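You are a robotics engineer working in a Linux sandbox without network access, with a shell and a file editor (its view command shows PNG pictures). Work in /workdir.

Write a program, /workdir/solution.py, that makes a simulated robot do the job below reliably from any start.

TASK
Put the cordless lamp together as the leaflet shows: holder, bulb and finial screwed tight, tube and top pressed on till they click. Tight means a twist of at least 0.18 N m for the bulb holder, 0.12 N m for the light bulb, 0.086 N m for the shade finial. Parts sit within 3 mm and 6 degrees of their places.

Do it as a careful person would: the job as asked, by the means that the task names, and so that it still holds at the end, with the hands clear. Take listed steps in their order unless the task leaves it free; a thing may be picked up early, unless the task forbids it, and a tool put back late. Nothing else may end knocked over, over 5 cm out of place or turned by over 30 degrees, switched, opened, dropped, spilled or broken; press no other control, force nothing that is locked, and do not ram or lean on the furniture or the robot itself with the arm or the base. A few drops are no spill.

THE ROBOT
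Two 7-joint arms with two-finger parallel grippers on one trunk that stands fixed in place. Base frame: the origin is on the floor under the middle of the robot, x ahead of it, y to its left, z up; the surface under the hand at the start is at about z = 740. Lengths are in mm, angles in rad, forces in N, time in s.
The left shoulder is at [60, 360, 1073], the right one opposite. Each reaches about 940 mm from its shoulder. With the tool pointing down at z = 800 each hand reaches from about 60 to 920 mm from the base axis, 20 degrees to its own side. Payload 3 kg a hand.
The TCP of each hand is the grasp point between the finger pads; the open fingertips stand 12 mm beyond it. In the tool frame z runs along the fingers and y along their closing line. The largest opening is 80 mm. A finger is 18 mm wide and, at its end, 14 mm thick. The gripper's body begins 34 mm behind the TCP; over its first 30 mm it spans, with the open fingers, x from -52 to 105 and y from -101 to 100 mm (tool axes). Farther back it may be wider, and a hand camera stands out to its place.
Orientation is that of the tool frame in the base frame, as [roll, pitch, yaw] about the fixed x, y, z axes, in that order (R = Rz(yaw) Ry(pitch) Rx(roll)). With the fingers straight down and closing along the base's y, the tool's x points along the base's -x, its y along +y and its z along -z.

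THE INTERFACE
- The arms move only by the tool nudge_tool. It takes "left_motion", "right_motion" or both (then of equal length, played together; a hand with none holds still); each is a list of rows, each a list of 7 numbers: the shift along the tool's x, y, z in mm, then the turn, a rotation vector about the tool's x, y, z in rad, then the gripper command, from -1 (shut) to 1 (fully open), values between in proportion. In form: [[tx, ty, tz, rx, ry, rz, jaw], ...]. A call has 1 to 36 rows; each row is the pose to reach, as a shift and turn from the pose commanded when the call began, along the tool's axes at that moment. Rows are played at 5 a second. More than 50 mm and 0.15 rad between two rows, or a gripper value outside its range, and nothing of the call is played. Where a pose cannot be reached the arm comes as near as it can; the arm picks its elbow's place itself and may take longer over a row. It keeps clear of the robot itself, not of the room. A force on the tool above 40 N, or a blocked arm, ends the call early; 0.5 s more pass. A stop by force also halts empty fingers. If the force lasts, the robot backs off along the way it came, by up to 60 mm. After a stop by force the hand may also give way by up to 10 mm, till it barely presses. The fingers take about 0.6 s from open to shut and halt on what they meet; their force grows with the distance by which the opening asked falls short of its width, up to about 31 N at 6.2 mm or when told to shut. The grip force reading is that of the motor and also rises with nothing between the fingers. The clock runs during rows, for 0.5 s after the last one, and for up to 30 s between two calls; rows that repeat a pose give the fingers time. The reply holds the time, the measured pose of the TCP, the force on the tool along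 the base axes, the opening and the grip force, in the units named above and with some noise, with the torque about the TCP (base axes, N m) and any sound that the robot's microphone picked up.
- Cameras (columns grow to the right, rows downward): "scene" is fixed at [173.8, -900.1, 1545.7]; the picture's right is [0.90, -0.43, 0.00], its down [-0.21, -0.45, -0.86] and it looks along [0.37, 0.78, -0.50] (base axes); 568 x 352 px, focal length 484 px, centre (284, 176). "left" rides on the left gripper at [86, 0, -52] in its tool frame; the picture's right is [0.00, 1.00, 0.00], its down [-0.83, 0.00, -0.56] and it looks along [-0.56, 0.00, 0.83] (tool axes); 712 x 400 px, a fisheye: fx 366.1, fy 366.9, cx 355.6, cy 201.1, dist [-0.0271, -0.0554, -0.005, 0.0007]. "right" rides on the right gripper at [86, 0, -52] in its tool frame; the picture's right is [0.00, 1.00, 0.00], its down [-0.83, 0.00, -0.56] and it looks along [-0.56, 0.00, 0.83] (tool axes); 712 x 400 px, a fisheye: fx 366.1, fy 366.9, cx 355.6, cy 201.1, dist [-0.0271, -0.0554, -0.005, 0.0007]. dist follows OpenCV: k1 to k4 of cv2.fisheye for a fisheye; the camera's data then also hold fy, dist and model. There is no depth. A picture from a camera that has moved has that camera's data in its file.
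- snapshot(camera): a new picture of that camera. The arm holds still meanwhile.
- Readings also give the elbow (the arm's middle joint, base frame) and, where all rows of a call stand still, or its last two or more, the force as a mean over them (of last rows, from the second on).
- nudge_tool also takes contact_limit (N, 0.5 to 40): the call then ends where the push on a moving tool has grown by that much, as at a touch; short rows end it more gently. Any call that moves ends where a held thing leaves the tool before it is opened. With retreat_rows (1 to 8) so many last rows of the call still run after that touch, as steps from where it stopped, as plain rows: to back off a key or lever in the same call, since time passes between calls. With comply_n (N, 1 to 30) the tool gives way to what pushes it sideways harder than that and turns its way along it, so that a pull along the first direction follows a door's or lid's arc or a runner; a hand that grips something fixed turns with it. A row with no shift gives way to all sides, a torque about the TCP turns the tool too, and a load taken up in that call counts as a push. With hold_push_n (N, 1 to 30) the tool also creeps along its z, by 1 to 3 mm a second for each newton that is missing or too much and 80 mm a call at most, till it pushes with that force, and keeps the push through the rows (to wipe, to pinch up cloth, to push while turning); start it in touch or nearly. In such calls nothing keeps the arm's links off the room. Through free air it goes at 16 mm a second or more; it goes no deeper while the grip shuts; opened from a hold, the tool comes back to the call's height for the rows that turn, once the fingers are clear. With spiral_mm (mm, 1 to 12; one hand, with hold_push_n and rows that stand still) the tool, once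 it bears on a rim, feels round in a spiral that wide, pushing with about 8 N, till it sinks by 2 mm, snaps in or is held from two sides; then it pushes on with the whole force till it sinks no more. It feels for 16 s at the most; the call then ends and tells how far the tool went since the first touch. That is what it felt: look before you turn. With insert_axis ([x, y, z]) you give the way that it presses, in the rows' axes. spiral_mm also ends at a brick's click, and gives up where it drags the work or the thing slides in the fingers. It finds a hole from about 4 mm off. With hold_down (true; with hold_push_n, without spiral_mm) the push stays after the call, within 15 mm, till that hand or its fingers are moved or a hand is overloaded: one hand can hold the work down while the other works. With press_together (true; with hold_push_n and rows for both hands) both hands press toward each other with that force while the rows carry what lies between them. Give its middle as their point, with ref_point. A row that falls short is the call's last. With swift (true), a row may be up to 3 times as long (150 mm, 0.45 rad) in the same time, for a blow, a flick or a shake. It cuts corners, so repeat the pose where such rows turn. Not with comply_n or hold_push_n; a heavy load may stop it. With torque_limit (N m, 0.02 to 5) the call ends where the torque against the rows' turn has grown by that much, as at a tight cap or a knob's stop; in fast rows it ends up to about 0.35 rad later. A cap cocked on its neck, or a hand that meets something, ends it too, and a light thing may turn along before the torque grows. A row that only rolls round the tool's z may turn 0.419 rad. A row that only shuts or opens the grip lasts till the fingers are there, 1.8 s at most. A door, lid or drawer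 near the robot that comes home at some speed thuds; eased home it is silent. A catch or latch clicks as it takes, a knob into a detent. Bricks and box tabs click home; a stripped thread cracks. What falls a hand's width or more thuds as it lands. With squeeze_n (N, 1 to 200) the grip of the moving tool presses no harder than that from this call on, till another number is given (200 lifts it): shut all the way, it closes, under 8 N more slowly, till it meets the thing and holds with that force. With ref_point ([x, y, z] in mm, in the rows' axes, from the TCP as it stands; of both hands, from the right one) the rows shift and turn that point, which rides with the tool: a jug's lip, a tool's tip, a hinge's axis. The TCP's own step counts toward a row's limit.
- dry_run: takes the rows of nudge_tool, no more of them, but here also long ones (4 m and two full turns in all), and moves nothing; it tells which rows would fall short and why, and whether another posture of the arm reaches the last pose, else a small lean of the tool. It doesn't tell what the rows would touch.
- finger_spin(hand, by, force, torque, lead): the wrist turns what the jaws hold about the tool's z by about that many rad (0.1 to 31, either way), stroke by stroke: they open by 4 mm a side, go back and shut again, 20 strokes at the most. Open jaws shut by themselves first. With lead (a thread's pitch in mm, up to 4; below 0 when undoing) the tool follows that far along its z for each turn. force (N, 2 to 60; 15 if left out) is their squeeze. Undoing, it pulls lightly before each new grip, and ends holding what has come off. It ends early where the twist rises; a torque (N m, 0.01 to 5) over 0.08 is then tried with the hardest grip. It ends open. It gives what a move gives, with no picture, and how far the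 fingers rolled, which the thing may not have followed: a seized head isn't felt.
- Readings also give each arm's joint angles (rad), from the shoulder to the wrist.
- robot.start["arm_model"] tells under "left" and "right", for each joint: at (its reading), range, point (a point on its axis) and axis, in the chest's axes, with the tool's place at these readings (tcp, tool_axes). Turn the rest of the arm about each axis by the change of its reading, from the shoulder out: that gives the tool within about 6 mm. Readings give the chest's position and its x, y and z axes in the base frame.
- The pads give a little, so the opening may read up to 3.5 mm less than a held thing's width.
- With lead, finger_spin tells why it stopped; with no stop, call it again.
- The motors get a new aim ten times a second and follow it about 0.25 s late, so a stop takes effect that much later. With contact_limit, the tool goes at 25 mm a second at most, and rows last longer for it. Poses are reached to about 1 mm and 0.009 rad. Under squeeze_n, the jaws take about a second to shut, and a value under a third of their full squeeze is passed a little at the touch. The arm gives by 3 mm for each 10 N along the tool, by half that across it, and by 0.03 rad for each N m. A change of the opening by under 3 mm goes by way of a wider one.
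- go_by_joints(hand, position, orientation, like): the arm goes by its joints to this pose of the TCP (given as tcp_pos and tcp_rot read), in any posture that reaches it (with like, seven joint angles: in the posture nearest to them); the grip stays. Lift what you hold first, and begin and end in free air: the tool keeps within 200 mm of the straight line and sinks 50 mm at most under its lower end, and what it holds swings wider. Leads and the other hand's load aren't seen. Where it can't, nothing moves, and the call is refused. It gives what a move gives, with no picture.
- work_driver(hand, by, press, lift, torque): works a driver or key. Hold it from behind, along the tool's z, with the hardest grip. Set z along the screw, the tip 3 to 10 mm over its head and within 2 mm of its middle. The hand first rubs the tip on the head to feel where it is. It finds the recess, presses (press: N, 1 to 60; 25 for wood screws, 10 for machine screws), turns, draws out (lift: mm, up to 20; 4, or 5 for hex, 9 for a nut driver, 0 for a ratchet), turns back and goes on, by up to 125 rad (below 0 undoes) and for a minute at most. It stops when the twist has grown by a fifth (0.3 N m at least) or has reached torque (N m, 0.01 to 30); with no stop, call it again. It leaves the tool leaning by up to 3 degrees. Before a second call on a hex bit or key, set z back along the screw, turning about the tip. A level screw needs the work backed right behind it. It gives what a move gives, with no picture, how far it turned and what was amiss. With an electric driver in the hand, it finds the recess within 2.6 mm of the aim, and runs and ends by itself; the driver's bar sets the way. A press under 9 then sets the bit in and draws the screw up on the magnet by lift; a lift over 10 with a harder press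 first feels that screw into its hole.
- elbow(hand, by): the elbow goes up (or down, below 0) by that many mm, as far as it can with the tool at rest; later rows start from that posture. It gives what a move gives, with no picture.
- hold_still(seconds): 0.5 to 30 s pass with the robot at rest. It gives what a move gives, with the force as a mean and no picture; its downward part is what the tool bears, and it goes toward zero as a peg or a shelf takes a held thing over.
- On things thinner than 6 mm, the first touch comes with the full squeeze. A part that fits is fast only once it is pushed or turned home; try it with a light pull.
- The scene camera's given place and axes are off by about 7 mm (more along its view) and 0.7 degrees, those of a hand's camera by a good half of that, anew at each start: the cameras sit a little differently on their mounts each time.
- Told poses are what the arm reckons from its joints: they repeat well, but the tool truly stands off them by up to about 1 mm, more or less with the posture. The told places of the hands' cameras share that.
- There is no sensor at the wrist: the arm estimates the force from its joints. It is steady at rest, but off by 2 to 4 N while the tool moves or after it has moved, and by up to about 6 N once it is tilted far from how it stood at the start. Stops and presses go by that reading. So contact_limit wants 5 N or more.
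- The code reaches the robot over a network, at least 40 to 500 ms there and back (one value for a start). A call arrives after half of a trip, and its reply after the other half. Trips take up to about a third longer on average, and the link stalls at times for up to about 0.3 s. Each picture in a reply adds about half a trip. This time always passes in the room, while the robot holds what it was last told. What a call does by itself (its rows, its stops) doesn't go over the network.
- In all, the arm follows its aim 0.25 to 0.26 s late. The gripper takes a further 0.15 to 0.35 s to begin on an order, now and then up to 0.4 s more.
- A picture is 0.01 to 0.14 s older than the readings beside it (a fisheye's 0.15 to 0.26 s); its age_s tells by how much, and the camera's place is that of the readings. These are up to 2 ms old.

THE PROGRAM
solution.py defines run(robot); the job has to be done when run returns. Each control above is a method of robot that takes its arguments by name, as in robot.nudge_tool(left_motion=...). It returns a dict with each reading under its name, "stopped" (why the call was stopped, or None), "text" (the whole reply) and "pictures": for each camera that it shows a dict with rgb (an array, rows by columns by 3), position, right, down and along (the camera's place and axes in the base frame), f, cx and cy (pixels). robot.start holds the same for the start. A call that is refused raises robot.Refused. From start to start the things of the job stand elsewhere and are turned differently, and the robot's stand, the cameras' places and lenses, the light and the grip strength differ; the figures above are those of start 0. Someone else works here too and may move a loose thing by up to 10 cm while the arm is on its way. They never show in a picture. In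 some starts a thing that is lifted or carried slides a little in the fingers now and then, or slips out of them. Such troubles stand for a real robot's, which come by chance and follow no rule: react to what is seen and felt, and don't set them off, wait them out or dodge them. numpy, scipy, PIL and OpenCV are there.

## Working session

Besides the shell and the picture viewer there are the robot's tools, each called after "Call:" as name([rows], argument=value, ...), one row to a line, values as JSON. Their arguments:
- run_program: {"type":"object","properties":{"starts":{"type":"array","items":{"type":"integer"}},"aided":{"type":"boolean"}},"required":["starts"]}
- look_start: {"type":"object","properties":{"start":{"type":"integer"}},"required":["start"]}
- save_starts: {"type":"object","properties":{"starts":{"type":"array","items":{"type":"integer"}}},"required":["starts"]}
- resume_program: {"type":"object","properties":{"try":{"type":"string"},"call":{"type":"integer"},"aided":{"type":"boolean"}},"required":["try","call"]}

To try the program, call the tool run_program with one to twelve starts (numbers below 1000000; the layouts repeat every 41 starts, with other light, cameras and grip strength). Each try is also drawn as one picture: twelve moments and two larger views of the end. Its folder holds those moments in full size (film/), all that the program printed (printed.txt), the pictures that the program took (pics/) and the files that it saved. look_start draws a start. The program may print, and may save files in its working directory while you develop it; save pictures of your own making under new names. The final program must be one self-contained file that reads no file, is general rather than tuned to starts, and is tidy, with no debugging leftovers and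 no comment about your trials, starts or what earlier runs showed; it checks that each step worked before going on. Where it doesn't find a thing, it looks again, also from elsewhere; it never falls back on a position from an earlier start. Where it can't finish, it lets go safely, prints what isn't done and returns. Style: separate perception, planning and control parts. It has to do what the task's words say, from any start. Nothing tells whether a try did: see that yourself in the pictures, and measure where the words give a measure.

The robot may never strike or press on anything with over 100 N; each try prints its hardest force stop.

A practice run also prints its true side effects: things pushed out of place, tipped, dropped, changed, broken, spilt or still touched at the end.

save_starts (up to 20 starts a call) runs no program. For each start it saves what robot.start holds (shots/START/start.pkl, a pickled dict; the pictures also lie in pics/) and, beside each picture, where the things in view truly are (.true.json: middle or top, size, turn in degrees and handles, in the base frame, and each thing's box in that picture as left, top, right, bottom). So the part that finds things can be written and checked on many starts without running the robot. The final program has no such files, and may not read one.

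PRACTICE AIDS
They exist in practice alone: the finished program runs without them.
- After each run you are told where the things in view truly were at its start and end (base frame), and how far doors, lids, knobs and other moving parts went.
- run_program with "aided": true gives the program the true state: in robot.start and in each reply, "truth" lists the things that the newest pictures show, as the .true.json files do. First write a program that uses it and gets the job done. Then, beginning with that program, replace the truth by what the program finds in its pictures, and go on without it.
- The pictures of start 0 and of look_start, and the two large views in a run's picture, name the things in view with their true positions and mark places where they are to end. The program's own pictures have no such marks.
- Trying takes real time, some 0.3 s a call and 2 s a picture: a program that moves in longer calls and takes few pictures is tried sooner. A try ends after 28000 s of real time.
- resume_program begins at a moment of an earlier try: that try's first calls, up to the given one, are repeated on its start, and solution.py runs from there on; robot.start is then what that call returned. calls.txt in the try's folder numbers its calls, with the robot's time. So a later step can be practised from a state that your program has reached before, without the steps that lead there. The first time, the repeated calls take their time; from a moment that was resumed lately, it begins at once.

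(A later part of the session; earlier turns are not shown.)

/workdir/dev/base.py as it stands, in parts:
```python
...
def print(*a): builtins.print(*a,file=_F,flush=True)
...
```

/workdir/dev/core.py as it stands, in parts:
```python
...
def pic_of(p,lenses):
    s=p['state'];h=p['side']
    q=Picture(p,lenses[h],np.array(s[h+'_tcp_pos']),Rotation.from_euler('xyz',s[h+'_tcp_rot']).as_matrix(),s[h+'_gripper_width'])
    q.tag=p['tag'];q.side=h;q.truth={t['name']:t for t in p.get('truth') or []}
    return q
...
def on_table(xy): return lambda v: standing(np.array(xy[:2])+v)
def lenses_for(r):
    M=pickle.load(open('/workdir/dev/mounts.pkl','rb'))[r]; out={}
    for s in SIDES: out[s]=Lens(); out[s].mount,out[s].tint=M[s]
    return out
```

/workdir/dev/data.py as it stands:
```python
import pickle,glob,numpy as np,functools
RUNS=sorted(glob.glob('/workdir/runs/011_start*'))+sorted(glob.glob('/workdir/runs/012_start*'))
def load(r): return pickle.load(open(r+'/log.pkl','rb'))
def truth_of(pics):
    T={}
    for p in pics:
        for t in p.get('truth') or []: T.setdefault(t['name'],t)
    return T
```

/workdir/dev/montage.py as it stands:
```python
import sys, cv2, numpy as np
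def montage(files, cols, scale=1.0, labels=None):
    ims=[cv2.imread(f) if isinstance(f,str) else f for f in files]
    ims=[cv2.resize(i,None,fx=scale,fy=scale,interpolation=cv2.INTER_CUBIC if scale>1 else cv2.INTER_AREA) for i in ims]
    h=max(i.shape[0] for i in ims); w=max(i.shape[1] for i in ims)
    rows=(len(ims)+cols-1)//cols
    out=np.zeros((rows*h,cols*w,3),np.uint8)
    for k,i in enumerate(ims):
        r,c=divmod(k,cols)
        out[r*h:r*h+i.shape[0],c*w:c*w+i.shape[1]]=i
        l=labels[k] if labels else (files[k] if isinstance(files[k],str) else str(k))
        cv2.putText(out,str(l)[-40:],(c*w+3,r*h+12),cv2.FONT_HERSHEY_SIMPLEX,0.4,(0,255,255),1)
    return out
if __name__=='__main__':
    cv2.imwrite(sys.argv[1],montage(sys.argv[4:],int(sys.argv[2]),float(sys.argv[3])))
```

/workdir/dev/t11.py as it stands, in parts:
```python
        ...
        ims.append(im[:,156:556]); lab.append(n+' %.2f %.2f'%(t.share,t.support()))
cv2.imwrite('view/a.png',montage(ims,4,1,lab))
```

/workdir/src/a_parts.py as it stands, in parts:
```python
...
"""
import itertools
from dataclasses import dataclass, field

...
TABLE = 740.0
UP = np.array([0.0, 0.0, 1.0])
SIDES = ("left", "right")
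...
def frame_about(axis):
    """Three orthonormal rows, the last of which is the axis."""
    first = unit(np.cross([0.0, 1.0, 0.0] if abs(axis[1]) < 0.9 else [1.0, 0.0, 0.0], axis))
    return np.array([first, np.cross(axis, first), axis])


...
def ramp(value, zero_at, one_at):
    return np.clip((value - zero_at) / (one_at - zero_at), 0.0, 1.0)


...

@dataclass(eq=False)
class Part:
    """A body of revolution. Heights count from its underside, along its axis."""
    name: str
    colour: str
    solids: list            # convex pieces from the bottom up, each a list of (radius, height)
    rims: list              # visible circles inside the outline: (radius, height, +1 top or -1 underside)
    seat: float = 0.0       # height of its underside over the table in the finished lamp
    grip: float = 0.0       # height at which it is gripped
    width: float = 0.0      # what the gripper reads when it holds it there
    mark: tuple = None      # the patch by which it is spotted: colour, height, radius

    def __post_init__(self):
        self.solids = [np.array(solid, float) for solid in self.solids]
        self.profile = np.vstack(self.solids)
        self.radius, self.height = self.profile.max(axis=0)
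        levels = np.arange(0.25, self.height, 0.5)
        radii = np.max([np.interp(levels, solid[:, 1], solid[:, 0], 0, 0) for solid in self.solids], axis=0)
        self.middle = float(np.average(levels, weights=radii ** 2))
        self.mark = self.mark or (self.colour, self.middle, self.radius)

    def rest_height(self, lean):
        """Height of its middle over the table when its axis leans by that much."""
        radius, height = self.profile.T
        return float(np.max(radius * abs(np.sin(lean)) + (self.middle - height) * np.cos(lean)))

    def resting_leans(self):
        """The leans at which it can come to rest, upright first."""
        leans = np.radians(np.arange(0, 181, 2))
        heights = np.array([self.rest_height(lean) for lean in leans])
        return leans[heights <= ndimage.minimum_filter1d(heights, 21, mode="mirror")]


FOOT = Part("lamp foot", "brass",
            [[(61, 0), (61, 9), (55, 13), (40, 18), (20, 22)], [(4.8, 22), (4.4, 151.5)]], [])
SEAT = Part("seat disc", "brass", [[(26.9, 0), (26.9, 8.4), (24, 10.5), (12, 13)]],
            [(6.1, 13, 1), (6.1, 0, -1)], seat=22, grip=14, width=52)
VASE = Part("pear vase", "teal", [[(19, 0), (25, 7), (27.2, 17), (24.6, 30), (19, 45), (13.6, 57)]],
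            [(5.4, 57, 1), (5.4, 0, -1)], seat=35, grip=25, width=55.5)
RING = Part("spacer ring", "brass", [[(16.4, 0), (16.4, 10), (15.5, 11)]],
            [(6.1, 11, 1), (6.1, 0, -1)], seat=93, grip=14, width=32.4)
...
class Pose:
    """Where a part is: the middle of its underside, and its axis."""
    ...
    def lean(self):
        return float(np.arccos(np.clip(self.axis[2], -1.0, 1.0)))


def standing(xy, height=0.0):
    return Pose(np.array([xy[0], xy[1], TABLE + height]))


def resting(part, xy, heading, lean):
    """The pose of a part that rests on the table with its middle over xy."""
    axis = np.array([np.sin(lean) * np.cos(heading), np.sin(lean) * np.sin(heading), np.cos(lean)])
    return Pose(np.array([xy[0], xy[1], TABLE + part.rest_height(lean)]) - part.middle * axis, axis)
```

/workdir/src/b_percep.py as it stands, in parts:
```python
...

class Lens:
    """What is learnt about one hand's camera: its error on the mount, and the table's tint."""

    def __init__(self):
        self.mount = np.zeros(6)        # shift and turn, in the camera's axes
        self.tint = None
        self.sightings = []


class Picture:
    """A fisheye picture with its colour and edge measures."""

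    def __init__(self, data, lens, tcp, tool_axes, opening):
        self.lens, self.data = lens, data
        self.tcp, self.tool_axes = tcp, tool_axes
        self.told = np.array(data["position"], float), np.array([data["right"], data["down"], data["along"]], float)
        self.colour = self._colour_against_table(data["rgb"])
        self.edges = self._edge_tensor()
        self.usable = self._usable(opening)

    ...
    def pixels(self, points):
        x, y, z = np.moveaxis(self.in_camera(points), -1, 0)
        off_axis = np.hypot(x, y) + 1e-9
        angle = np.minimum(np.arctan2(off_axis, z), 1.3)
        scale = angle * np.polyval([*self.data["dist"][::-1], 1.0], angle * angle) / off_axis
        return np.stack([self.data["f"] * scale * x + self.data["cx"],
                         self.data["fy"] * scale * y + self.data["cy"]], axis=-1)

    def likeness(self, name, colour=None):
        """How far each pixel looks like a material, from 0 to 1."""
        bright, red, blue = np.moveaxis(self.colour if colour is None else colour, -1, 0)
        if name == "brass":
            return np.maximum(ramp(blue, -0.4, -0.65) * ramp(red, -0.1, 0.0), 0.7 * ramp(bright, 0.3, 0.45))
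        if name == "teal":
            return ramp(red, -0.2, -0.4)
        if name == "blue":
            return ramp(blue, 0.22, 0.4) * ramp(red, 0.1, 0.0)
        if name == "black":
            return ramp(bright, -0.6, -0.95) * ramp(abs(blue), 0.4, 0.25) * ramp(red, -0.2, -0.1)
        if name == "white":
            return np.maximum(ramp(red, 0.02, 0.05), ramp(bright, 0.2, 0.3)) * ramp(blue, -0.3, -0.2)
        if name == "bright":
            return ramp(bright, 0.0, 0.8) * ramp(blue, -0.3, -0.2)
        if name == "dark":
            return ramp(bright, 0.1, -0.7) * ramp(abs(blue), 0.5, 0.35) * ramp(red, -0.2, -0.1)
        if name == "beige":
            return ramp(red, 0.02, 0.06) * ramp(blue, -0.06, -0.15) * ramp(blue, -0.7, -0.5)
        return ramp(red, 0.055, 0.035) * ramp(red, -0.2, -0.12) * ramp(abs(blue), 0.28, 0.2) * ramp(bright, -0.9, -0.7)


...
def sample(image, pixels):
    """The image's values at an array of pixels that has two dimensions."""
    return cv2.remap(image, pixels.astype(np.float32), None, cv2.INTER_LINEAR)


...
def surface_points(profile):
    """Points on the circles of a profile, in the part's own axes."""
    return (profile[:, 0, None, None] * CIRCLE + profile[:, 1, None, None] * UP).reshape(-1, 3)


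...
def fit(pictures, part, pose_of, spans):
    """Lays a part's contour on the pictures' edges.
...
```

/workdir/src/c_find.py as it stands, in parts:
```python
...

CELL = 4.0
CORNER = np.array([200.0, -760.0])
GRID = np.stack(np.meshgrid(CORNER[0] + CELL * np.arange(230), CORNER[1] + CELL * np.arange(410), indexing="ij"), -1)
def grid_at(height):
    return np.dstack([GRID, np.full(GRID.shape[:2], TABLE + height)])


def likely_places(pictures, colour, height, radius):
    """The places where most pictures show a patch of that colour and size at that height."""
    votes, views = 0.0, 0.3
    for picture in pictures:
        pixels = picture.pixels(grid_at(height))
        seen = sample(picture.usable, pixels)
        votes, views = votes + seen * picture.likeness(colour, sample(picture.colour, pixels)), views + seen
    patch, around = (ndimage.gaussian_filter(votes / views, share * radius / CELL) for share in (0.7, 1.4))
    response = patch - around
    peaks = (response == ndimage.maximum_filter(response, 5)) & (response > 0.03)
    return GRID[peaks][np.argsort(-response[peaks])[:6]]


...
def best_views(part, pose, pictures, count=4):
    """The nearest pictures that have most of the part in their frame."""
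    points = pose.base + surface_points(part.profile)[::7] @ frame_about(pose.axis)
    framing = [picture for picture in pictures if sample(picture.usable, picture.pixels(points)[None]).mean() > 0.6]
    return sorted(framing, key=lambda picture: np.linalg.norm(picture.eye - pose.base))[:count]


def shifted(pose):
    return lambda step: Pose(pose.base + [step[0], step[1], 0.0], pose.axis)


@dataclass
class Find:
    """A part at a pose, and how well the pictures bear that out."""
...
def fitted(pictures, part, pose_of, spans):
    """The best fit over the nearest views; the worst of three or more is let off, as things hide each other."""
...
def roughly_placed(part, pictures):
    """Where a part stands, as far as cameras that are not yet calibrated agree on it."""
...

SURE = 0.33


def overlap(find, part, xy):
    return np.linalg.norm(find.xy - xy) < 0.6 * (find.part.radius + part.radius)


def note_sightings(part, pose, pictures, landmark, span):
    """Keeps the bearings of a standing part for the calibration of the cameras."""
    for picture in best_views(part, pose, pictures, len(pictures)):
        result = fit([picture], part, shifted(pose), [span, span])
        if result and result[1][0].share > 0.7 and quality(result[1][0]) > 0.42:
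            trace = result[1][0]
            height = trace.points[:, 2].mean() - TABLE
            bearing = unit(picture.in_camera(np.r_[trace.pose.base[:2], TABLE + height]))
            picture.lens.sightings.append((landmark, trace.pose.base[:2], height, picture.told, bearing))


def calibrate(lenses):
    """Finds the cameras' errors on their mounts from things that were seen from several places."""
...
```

```bash
cd /workdir && python3 - <<'EOF'
s=open('src/a_parts.py').read()
a=s.index('@dataclass(eq=False)'); b=s.index('@dataclass\nclass Pose')
s=s[:a]+'''@dataclass(eq=False)
class Part:
    """A body of revolution. Its own heights count from its underside, along its axis."""
    name: str
    colour: str
    solids: list            # convex pieces from the bottom up, each a list of (radius, height)
    rims: list = ()         # circles inside the outline: (radius, height, +1 on top or -1 underneath)
    mark: tuple = None      # the patch by which it is spotted: colour, height, radius
    leans: tuple = (90,)    # the angles in degrees at which it can lie after a fall
    grip: float = 0.0       # the height at which it is gripped
    width: float = 0.0      # what the gripper reads when it holds it there
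    fixing: str = "loose"   # loose, screw or click
    brink: float = 0.0      # heights of its underside over the table: where it bears if it misses its hole,
    lands: float = 0.0      # how far it is lowered,
    seat: float = 0.0       # and where it sits in the finished lamp
    pitch: float = 0.0      # of its thread
    tight: float = 0.0      # the twist in N m that counts as tight

    def __post_init__(self):
        self.solids = [np.array(solid, float) for solid in self.solids]
        self.profile = np.vstack(self.solids)
        self.radius, self.height = self.profile.max(axis=0)
        levels = np.arange(0.25, self.height, 0.5)
        radii = np.max([np.interp(levels, solid[:, 1], solid[:, 0], 0, 0) for solid in self.solids], axis=0)
        self.middle = float(np.average(levels, weights=radii ** 2))
        self.mark = self.mark or (self.colour, self.middle, self.radius)

    def extent(self, height, angle):
        """How far it reaches from a point of its axis, in a direction at that angle to the axis."""
        radii, heights = self.profile.T
        return float(np.max(radii * abs(np.sin(angle)) + (heights - height) * np.cos(angle)))

    def rest_height(self, lean):
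        """The height of its middle over the table when its axis leans by that much."""
        return self.extent(self.middle, np.pi - lean)


FOOT = Part("lamp foot", "brass", [[(61, 0), (61, 9), (55, 13), (40, 18), (20, 22)], [(4.8, 22), (4.4, 152)]],
            leans=(), grip=126, width=9)
SEAT = Part("seat disc", "brass", [[(26.9, 0), (26.9, 8.4), (24, 10.5), (12, 13)]], [(6.1, 13, 1), (6.1, 0, -1)],
            leans=(90, 180), grip=14, width=52, brink=152.5, lands=108, seat=22)
VASE = Part("pear vase", "teal", [[(19, 0), (25, 7), (27.2, 17), (24.6, 30), (19, 45), (13.6, 57)]],
            [(5.4, 57, 1), (5.4, 0, -1)], leans=(110, 180), grip=25, width=55.5, brink=152.5, lands=98, seat=35)
RING = Part("spacer ring", "brass", [[(16.4, 0), (16.4, 10), (15.5, 11)]], [(6.1, 11, 1), (6.1, 0, -1)],
            grip=14, width=32.4, brink=152.5, lands=108, seat=93)
BEAD = Part("round bead", "blue", [[(11, 0), (16, 5), (19, 11), (19.8, 17), (19, 23), (16, 29), (11, 34)]],
            [(5.3, 33, 1), (5.3, 1, -1)], leans=(50, 70, 90), grip=17, width=40, brink=152.5, lands=106, seat=104)
DISH = Part("gallery dish", "brass", [[(28.6, 0), (28.9, 13.3)]], [(5.8, 3.6, 1), (5.8, 0, -1)],
            leans=(90, 180), grip=14, width=58, brink=152.5, lands=138, seat=138)
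HOLDER = Part("bulb holder", "black", [[(13.5, 0), (13.5, 31)]], [(7, 31, 1), (5, 0, -1)], leans=(90, 180),
              grip=26, width=27, fixing="screw", brink=152.5, lands=146, seat=142, pitch=1.3, tight=0.18)
BULB = Part("light bulb", "white",
            [[(6.2, 0), (6.2, 12)], [(9.7, 12), (14.7, 22), (17.3, 33), (17.3, 43), (14.4, 52), (9, 58), (1, 61)]],
            mark=("bright", 54, 13), leans=(78,),
            grip=42, width=33, fixing="screw", brink=174, lands=168, seat=161.3, pitch=2.8, tight=0.12)
TUBE = Part("opal tube", "white", [[(25, 0), (25, 89.5)]], [(21.2, 89.5, 1), (21.2, 0, -1)], mark=("dark", 89.5, 18),
            grip=75, width=49.2, fixing="click", brink=151.5, lands=143, seat=142)
TOP = Part("studded top", "brass",
           [[(20.7, 0), (20.7, 6.5)], [(25.6, 6.5), (25.6, 13.3), (23.5, 16.5)], [(2.7, 16.5), (2.7, 43.5)]],
           leans=(128,), grip=15, width=50.6, fixing="click", brink=232, lands=226, seat=225)
SHADE = Part("lamp shade", "beige", [[(85, 0), (65.8, 99.5)], [(11.1, 90), (11.1, 107.7)]],
             [(62.8, 99.5, 1), (3.8, 107.7, 1)], mark=("brass", 106, 13), leans=(),
             grip=110, width=21, brink=179, lands=152, seat=152)
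FINIAL = Part("shade finial", "brass", [[(11.4, 0), (11.5, 13), (8.8, 20), (4.5, 25), (1, 27.6)]], [(3, 0, -1)],
              grip=18, width=23, fixing="screw", brink=269, lands=266, seat=260, pitch=1.0, tight=0.086)
ORDER = (SEAT, VASE, RING, BEAD, DISH, HOLDER, BULB, TUBE, TOP, SHADE, FINIAL)


@functools.cache
def lamp_with(count):
    """The shape of the lamp once so many parts are on its foot."""
    base, rod = FOOT.solids
    solids = [base] + [solid + [0, part.seat] for part in ORDER[:count] for solid in part.solids]
    if HOLDER not in ORDER[:count]:
        solids.append(np.maximum(rod, [0, solids[-1][-1, 1]]))
    return Part("lamp", "brass", solids, mark=FOOT.mark)


'''+s[b:]
s=s.replace("import itertools\n","import functools\nimport itertools\n")
s=s.replace('''        return float(np.arccos(np.clip(self.axis[2], -1.0, 1.0)))
''','''        return float(np.arccos(np.clip(self.axis[2], -1.0, 1.0)))

    @property
    def heading(self):
        return float(np.arctan2(self.axis[1], self.axis[0]))
''')
open('src/a_parts.py','w').write(s)

s=open('src/b_percep.py').read()
s=s.replace('''    def __init__(self):
        self.mount = np.zeros(6)        # shift and turn, in the camera's axes
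''','''    def __init__(self, data, tcp, tool_axes):
        position, axes = told_place(data)
        self.tcp, self.tool_axes = axes @ (tcp - position), axes @ tool_axes
        self.mount = np.zeros(6)        # shift and turn; like the tool's place, in the camera's axes
''')
s=s.replace('''    def __init__(self, data, lens, tcp, tool_axes, opening):
        self.lens, self.data = lens, data
        self.tcp, self.tool_axes = tcp, tool_axes
        self.told = np.array(data["position"], float), np.array([data["right"], data["down"], data["along"]], float)
''','''    def __init__(self, data, lens, opening):
        self.lens, self.data = lens, data
        self.told = position, axes = told_place(data)
        self.tcp, self.tool_axes = position + lens.tcp @ axes, axes.T @ lens.tool_axes
''')
s=s.replace('''class Lens:''','''def told_place(data):
    return np.array(data["position"], float), np.array([data["right"], data["down"], data["along"]], float)


class Lens:''')
open('src/b_percep.py','w').write(s)

s=open('src/c_find.py').read()
cal=s[s.index('def note_sightings'):]
s=s[:s.index('def note_sightings')]
s=s.replace('''SURE = 0.33


''','').replace('''CELL = 4.0
''','''SURE = 0.33         # the least score at which a part counts as seen
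CELL = 4.0
''')
s+='''def find_anyhow(part, pictures, others):
    """Looks for one part, standing or fallen, away from the others (pairs of a part and its place)."""
    def free(xy):
        return not any(overlap(Find(part, standing(xy)), *other) for other in others)

    def turning(xy, heading, lean):
        return lambda step: resting(part, xy + step[:2], heading + step[2], lean)

    finds = [fitted(pictures, part, shifted(standing(xy)), [11, 11])
             for xy in filter(free, likely_places(pictures, *part.mark))]
    colour = "bright" if part.colour == "white" else part.colour
    for lean in np.radians(part.leans):
        places = likely_places(pictures, colour, part.rest_height(lean), max(part.radius, part.height / 3))
        for xy in list(filter(free, places))[:3]:
            if lean > 3:
                finds.append(fitted(pictures, part, shifted(resting(part, xy, 0.0, lean)), [11, 11]))
            else:
                finds += [fitted(pictures, part, turning(xy, heading, lean), [9, 9, 0.3])
                          for heading in np.arange(12) * np.pi / 6]
    finds = [find for find in finds if find.score > SURE and free(find.xy)]
    return max(finds, key=lambda find: find.score + 0.02 * (find.pose.lean == 0), default=None)


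# ---- the lamp, and a part in the hand ------------------------------------------------

def find_lamp(count, pictures, near=None):
    """Where the lamp with so many parts stands; searched near a place, or else everywhere."""
    lamp, best, place = lamp_with(count), 0.3, None
    for xy in likely_places(pictures, *lamp.mark)[:3] if near is None else [near]:
        result = fit(best_views(lamp, standing(xy), pictures), lamp, shifted(standing(xy)), [10, 10])
        support = np.mean([trace.support() for trace in result[1]]) if result else 0.0
        if support > best:
            best, place = support, xy + result[0]
    return place


def height_on_lamp(part, lamp_xy, pictures):
    """The height of a part's underside on the lamp, or None if it is not seen there."""
    def lifted(height):
        return lambda step: standing(lamp_xy + step[:2], height + step[2])

    finds = [fitted(pictures, part, lifted(height), [1.5, 1.5, 7]) for height in (part.seat, part.seat + 9)]
    best = max(finds, key=lambda find: find.score)
    return best.pose.base[2] - TABLE if best.score > 0.25 else None


def depth_in_hand(picture, part, base, axis):
    """How much farther along the fingers a held part seems to be than at base (in the tool's axes)."""
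    def slid(step):
        return Pose(picture.tcp + picture.tool_axes @ (base + step[0] * UP), picture.tool_axes @ axis)

    result = fit([picture], part, slid, [8])
    return result[0][0] if result else 0.0


# ---- everything else in the room -----------------------------------------------------

def clutter_posts(pictures, known):
    """Upright posts (x, y, radius, top) round whatever is neither table nor a known part with its pose."""
    levels = np.array([0, 12, 25, 45, 70, 100, 150])
    clear, blocked = np.zeros((len(levels), *GRID.shape[:2]), bool), np.zeros(GRID.shape[:2], bool)
    for picture in pictures:
        telling = picture.usable.copy()
        for part, pose in known:
            for solid in part.solids:
                points = pose.base + surface_points(solid + [6, 0]) @ frame_about(pose.axis)
                cv2.fillPoly(telling, [cv2.convexHull(picture.pixels(points).astype(np.int32))], 0)
        table = cv2.medianBlur((picture.likeness("table") > 0.4).astype(np.uint8), 5) * telling
        blocked |= sample(telling - table, picture.pixels(grid_at(0))) > 0
        clear |= [sample(table, picture.pixels(grid_at(level))) > 0 for level in levels]
    taken = ndimage.binary_opening(blocked & ~clear[0], iterations=2)
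    taken[:np.argmax(clear[0].mean(axis=1) > 0.4) + 10] = False        # the floor before the table's edge
    tops = np.where(clear.any(axis=0), levels[clear.argmax(axis=0)], 600) * taken
    tops = ndimage.maximum_filter(ndimage.median_filter(tops, 5), 3)
    border = taken & ~ndimage.binary_erosion(taken, iterations=2, border_value=1)
    inner = taken & (np.indices(taken.shape) % 3 == 0).all(axis=0) & (tops < 600)
    chosen = (border & (np.indices(taken.shape) % 2 == 0).all(axis=0)) | inner
    return np.column_stack([GRID[chosen], np.full(chosen.sum(), CELL), TABLE + tops[chosen]])


# ---- calibration ---------------------------------------------------------------------

'''+cal+'''

def calibrate_on_table(pictures, lenses):
    """A first calibration, on the parts that are not easily taken for each other."""
    for part in (FOOT, VASE, RING, BEAD, HOLDER, BULB, TUBE, FINIAL):
        find = roughly_placed(part, pictures)
        if find and find.score > SURE:
            note_sightings(part, find.pose, pictures, part, 12)
    calibrate(lenses)
    for lens in lenses:
        lens.sightings.clear()
'''
open('src/c_find.py','w').write(s)

s=open('dev/core.py').read()
s=s.replace("q=Picture(p,lenses[h],np.array(s[h+'_tcp_pos']),Rotation.from_euler('xyz',s[h+'_tcp_rot']).as_matrix(),s[h+'_gripper_width'])","q=Picture(p,lenses[h],s[h+'_gripper_width'])")
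s=s[:s.index('def lenses_for')]+'''def new_lenses(L):
    return {p['side']:Lens(p,np.array(p['state'][p['side']+'_tcp_pos']),Rotation.from_euler('xyz',p['state'][p['side']+'_tcp_rot']).as_matrix()) for p in L if p['tag']=='start' and p['side']!='scene'}
def lenses_for(r,L):
    M=pickle.load(open('/workdir/dev/mounts.pkl','rb'))[r]; out=new_lenses(L)
    for s in SIDES: out[s].mount,out[s].tint=M[s]
    return out
'''
open('dev/core.py','w').write(s)
EOF
cat > dev/t12.py <<'EOF'
from core import *
import time
ims=[]
for r in RUNS[10:]:
    L=load(r); lenses=lenses_for(r,L); S=[p for p in L if p['tag']=='survey']; T=truth_of(S)
    P=[pic_of(p,lenses) for p in S]
    known=[(a,standing(T[a.name]['centre'])) for a in (FOOT,)+ORDER]
    t0=time.time(); posts=clutter_posts(P,known); dt=time.time()-t0
    im=np.full((330,520,3),255,'u1'); px=lambda x,y:(int((880-y)/3.2),int((1200-x)/3.2))
    for x,y,_,t in posts: cv2.circle(im,px(x,y),1,(0,0,255) if t>1000 else (255,0,0) if t>790 else (0,160,0),-1)
    for a,p in known: cv2.circle(im,px(*p.base[:2]),int(a.radius/3.2),(0,0,0),1)
    c=T['leaflet']['centre']; cv2.rectangle(im,px(c[0]-96,c[1]-210),px(c[0]+96,c[1]+210),(200,200,0),1)
    cv2.putText(im,'%s %d %.1fs'%(r[-7:],len(posts),dt),(5,320),0,0.5,(0,0,0)); ims.append(im)
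cv2.imwrite('view/a.png',montage(ims,3,1,['']*12))
EOF
python3 dev/t12.py
```

```text
Traceback (most recent call last):
  File "/workdir/dev/t12.py", line 12, in <module>
    c=T['leaflet']['centre']; cv2.rectangle(im,px(c[0]-96,c[1]-210),px(c[0]+96,c[1]+210),(200,200,0),1)
      ~^^^^^^^^^^^
KeyError: 'leaflet'
```

View /workdir/view/a.png

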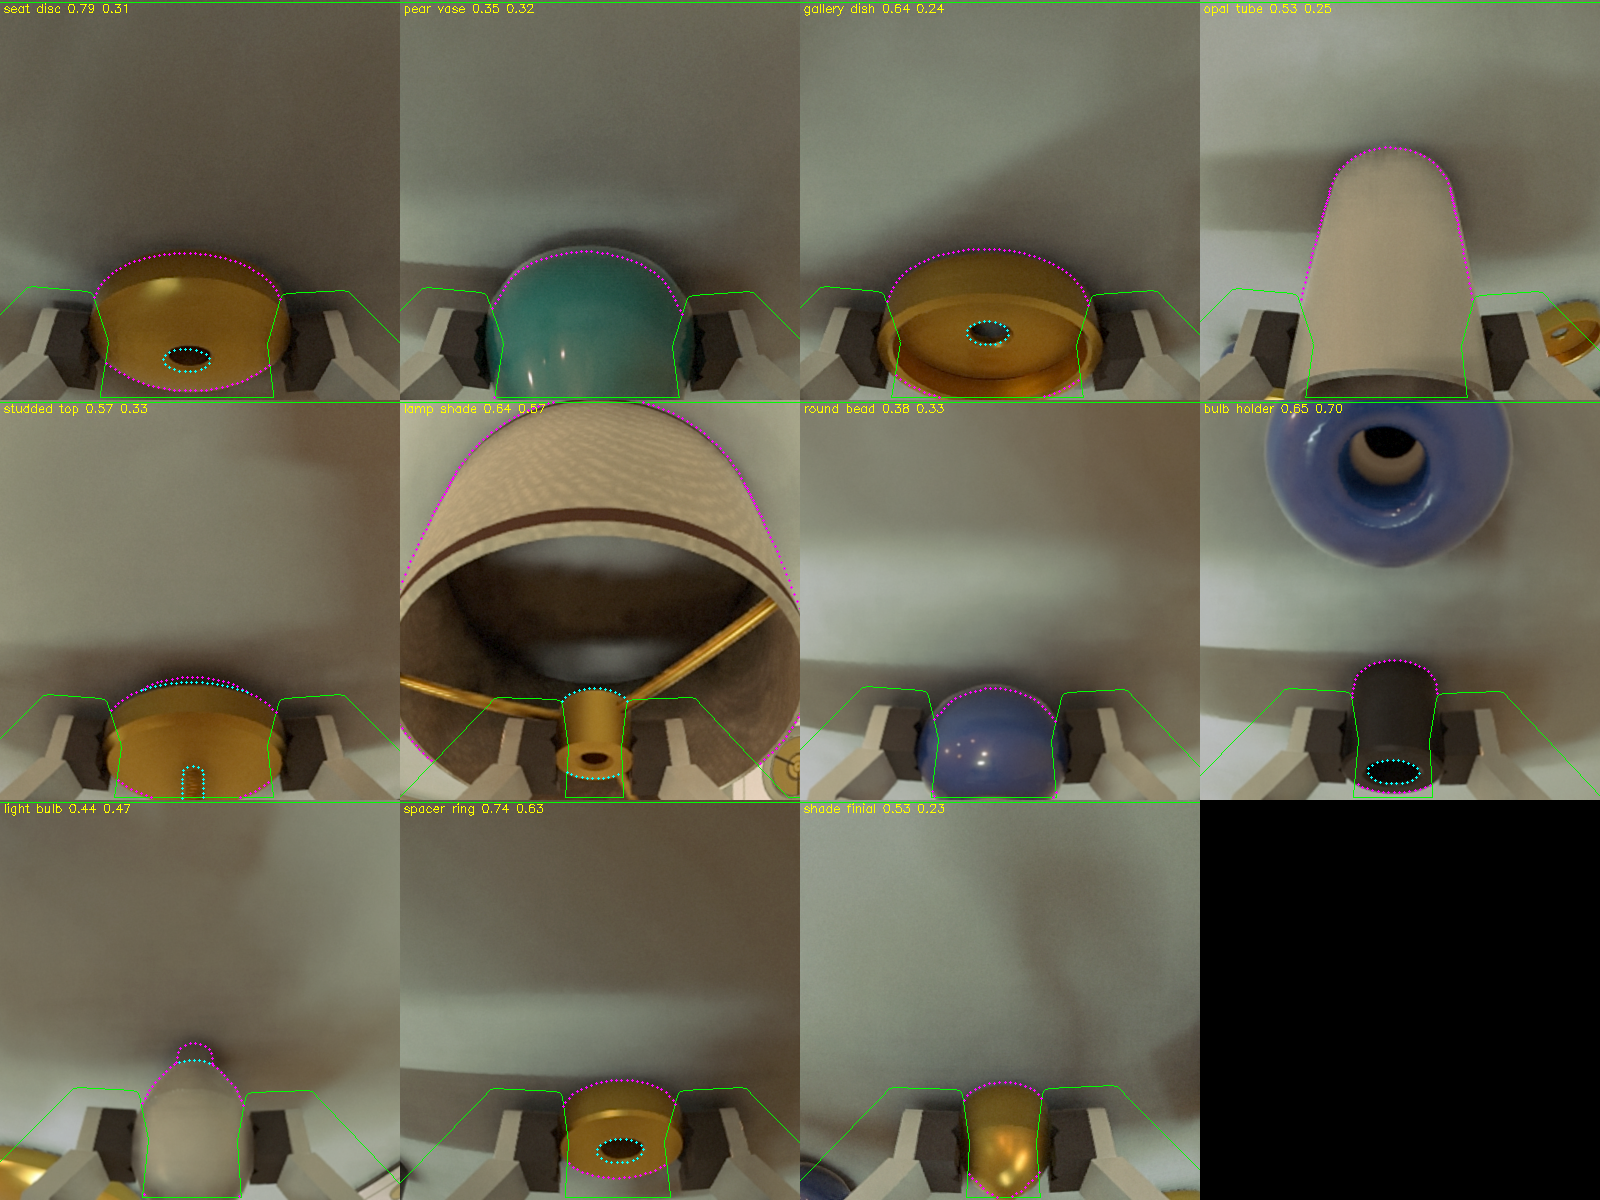

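```bash
cd /workdir && sed -i "s/c=T\['leaflet'\]\['centre'\]/c=T.get('leaflet',{'centre':[0,0]})['centre']/" dev/t12.py && rm view/a.png && python3 dev/t12.py
```

```text
(no output)
```

View /workdir/view/a.png

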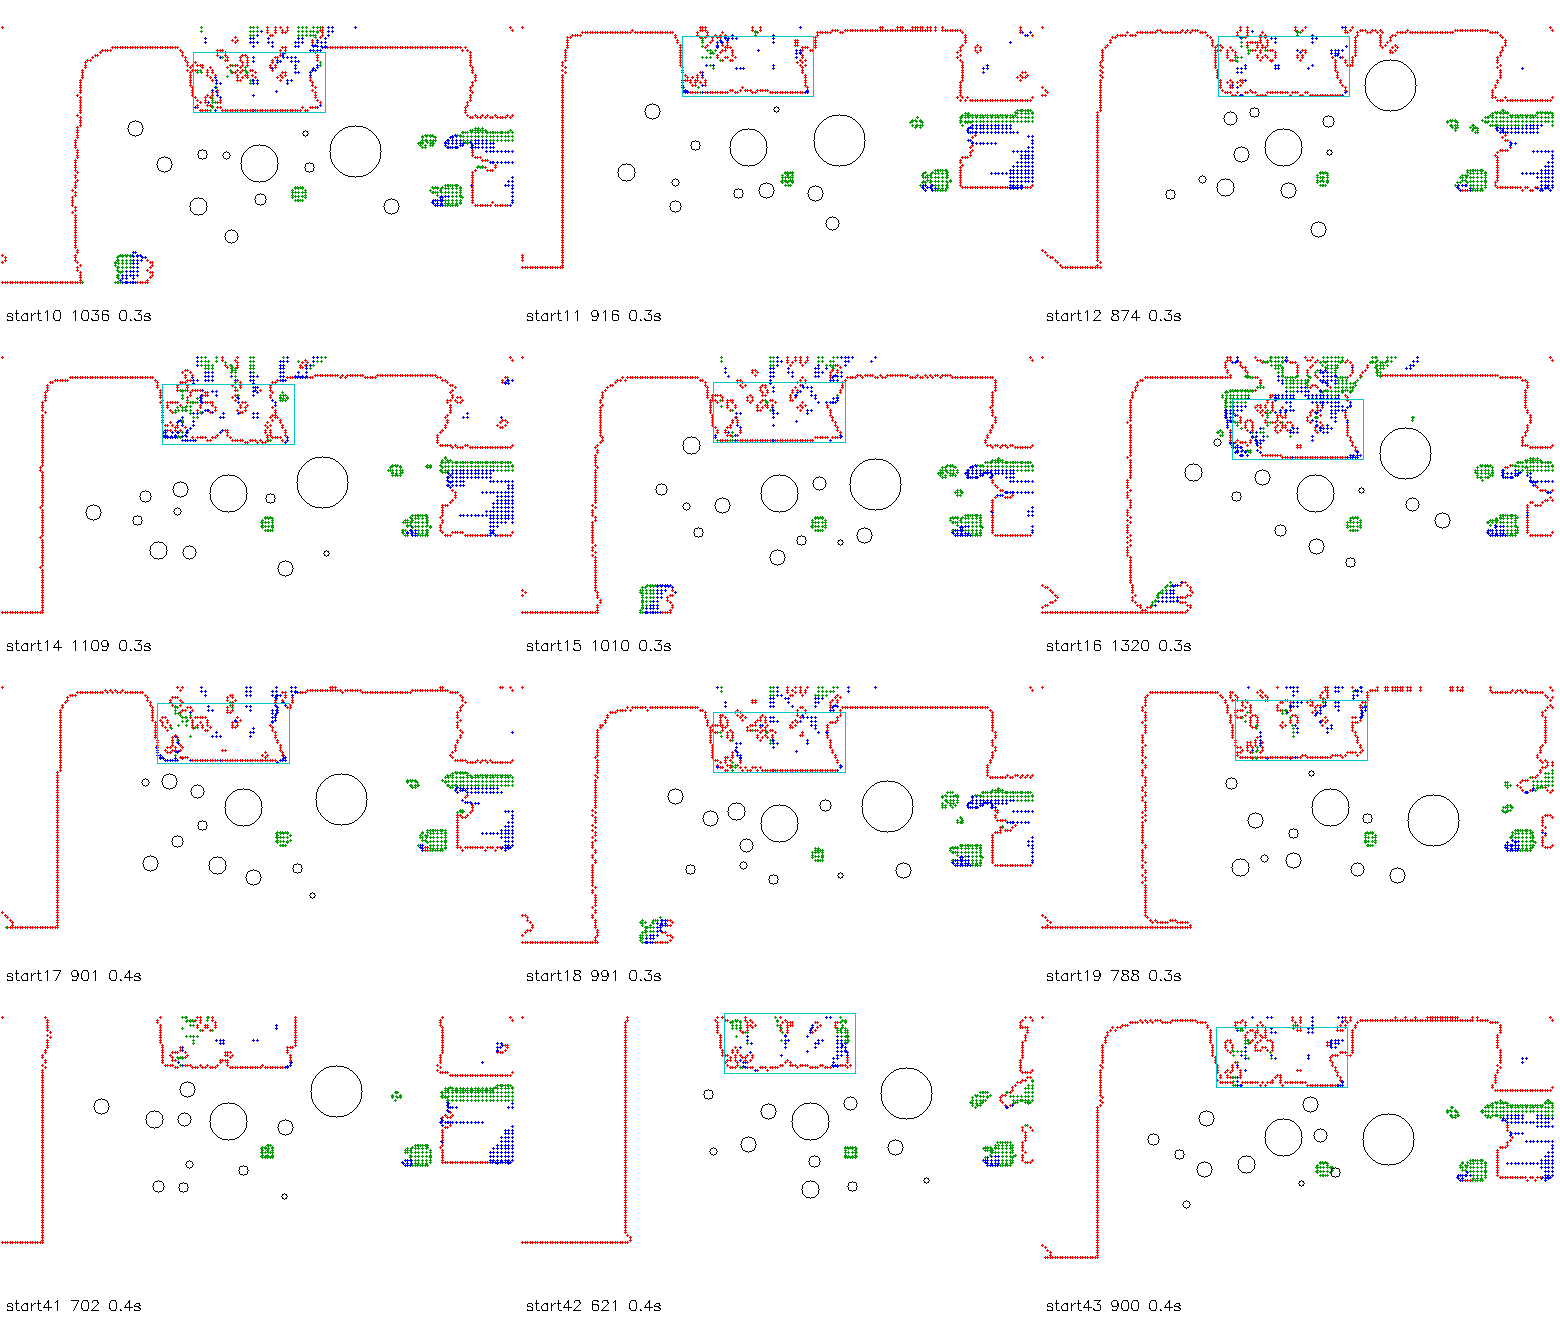

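```bash
cd /workdir && cat > dev/t13.py <<'EOF'
from core import *
for r in RUNS[10:]+RUNS[:4]:
    L=load(r); lenses=lenses_for(r,L); S=[p for p in L if p['tag']=='survey']; T=truth_of(S)
    P=[pic_of(p,lenses) for p in S]
    votes,views=0,0.01
    for q in P:
        px=q.pixels(grid_at(0)); seen=sample(q.usable,px); votes=votes+seen[...,None]*sample(q.colour,px); views=views+seen
    C=votes/views[...,None]; f=T['lamp foot']['centre']
    def reg(x0,x1,y0,y1):
        m=(GRID[...,0]>f[0]+x0)&(GRID[...,0]<f[0]+x1)&(GRID[...,1]>f[1]+y0)&(GRID[...,1]<f[1]+y1)&(views>0.5)
        return np.percentile(ndimage.uniform_filter(C[...,2],11)[m],[3,50,97]),np.median(C[m][:,:2],axis=0)
    print(r[-7:],'leaflet',*reg(190,300,-130,180),'wall',*reg(-200,300,625,700))
EOF
python3 dev/t13.py
```

```text
start10 leaflet [-0.11 -0.03  0.04] [0.17 0.13] wall [-0.24 -0.21 -0.19] [-0.2   0.15]
start11 leaflet [-0.2  -0.07 -0.  ] [0.1  0.12] wall [-0.38 -0.31 -0.3 ] [-0.24  0.14]
start12 leaflet [-0.21 -0.07 -0.01] [0.1  0.13] wall [-0.36 -0.27 -0.25] [-0.25  0.14]
start14 leaflet [-0.13 -0.04  0.02] [0.08 0.12] wall [-0.32 -0.24 -0.24] [-0.31  0.13]
start15 leaflet [-0.12 -0.04  0.04] [0.18 0.13] wall [-0.25 -0.22 -0.2 ] [-0.22  0.15]
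start16 leaflet [-0.11 -0.01  0.03] [0.21 0.13] wall [-0.27 -0.23 -0.21] [-0.21  0.15]
start17 leaflet [-0.4  -0.06 -0.  ] [0.09 0.13] wall [-0.36 -0.28 -0.26] [-0.23  0.14]
start18 leaflet [-0.13 -0.04  0.03] [0.18 0.13] wall [-0.28 -0.24 -0.22] [-0.2   0.15]
start19 leaflet [-0.34 -0.06  0.03] [0.11 0.14] wall [-0.29 -0.24 -0.2 ] [-0.22  0.14]
start41 leaflet [-0.22 -0.06  0.01] [0.11 0.13] wall [-0.35 -0.3  -0.28] [-0.3   0.14]
start42 leaflet [-0.37 -0.07 -0.01] [0.14 0.11] wall [-0.3  -0.27 -0.24] [-0.21  0.14]
start43 leaflet [-0.22 -0.08 -0.02] [0.12 0.12] wall [-0.35 -0.27 -0.25] [-0.27  0.14]
_start0 leaflet [-0.16 -0.    0.07] [0.17 0.12] wall [-0.29 -0.24 -0.19] [-0.23  0.13]
_start1 leaflet [-0.48 -0.02  0.03] [0.16 0.12] wall [-0.21 -0.2  -0.19] [-0.14  0.13]
_start2 leaflet [-0.14 -0.03  0.02] [0.17 0.11] wall [-0.25 -0.22 -0.21] [-0.26  0.13]
_start3 leaflet [-0.16  0.01  0.05] [0.2  0.13] wall [-0.25 -0.23 -0.22] [-0.21  0.14]
```

```bash
cd /workdir && python3 - <<'EOF'
s=open('src/b_percep.py').read()
s=s.replace('''        if name == "beige":''','''        if name == "paper":
            return ramp(bright + blue, -0.35, -0.1) * ramp(red, 0.03, 0.07)
        if name == "beige":''')
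open('src/b_percep.py','w').write(s)
s=open('src/c_find.py').read()
a=s.index('def likely_places'); b=s.index('    peaks = (response')
s=s[:a]+'''def colour_map(pictures, colour, height):
    """For each cell of the grid, the share of the pictures that show that colour at that height."""
    votes, views = 0.0, 0.3
    for picture in pictures:
        pixels = picture.pixels(grid_at(height))
        seen = sample(picture.usable, pixels)
        votes, views = votes + seen * picture.likeness(colour, sample(picture.colour, pixels)), views + seen
    return votes / views


def likely_places(pictures, colour, height, radius):
    """The places where most pictures show a patch of that colour and size at that height."""
    shares = colour_map(pictures, colour, height)
    response = ndimage.gaussian_filter(shares, 0.7 * radius / CELL) - ndimage.gaussian_filter(shares, 1.4 * radius / CELL)
'''+s[b:]
a=s.index('    taken = ndimage.binary_opening'); b=s.index('# ---- calibration')
s=s[:a]+'''    taken = ndimage.binary_opening(blocked & ~clear[0], iterations=2)
    taken[:np.argmax(clear[0].mean(axis=1) > 0.4) + 20] = False        # the floor before the table's edge
    tops = np.where(clear.any(axis=0), levels[clear.argmax(axis=0)], 600) * taken
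    tops = ndimage.maximum_filter(ndimage.median_filter(tops, 5), 3)
    paper = taken & (ndimage.gaussian_filter(colour_map(pictures, "paper", 0), 6) > 0.12)
    tops = np.where(paper, 10 + 1.5 * CELL * np.cumsum(paper, axis=0), tops)      # a leaflet leans back
    border = taken & ~ndimage.binary_erosion(taken, iterations=2, border_value=1)
    sparse = [(np.indices(taken.shape) % step == 0).all(axis=0) for step in (2, 4)]
    chosen = (border & sparse[0]) | (taken & sparse[1] & (tops < 600))
    return np.column_stack([GRID[chosen], np.full(chosen.sum(), CELL), TABLE + tops[chosen]])


'''+s[b:]
open('src/c_find.py','w').write(s)
EOF
sed -i 's/RUNS\[10:\]:/RUNS[10:13]+RUNS[15:16]+RUNS[20:22]:/' dev/t12.py; python3 dev/t12.py
```

```text
(no output)
```

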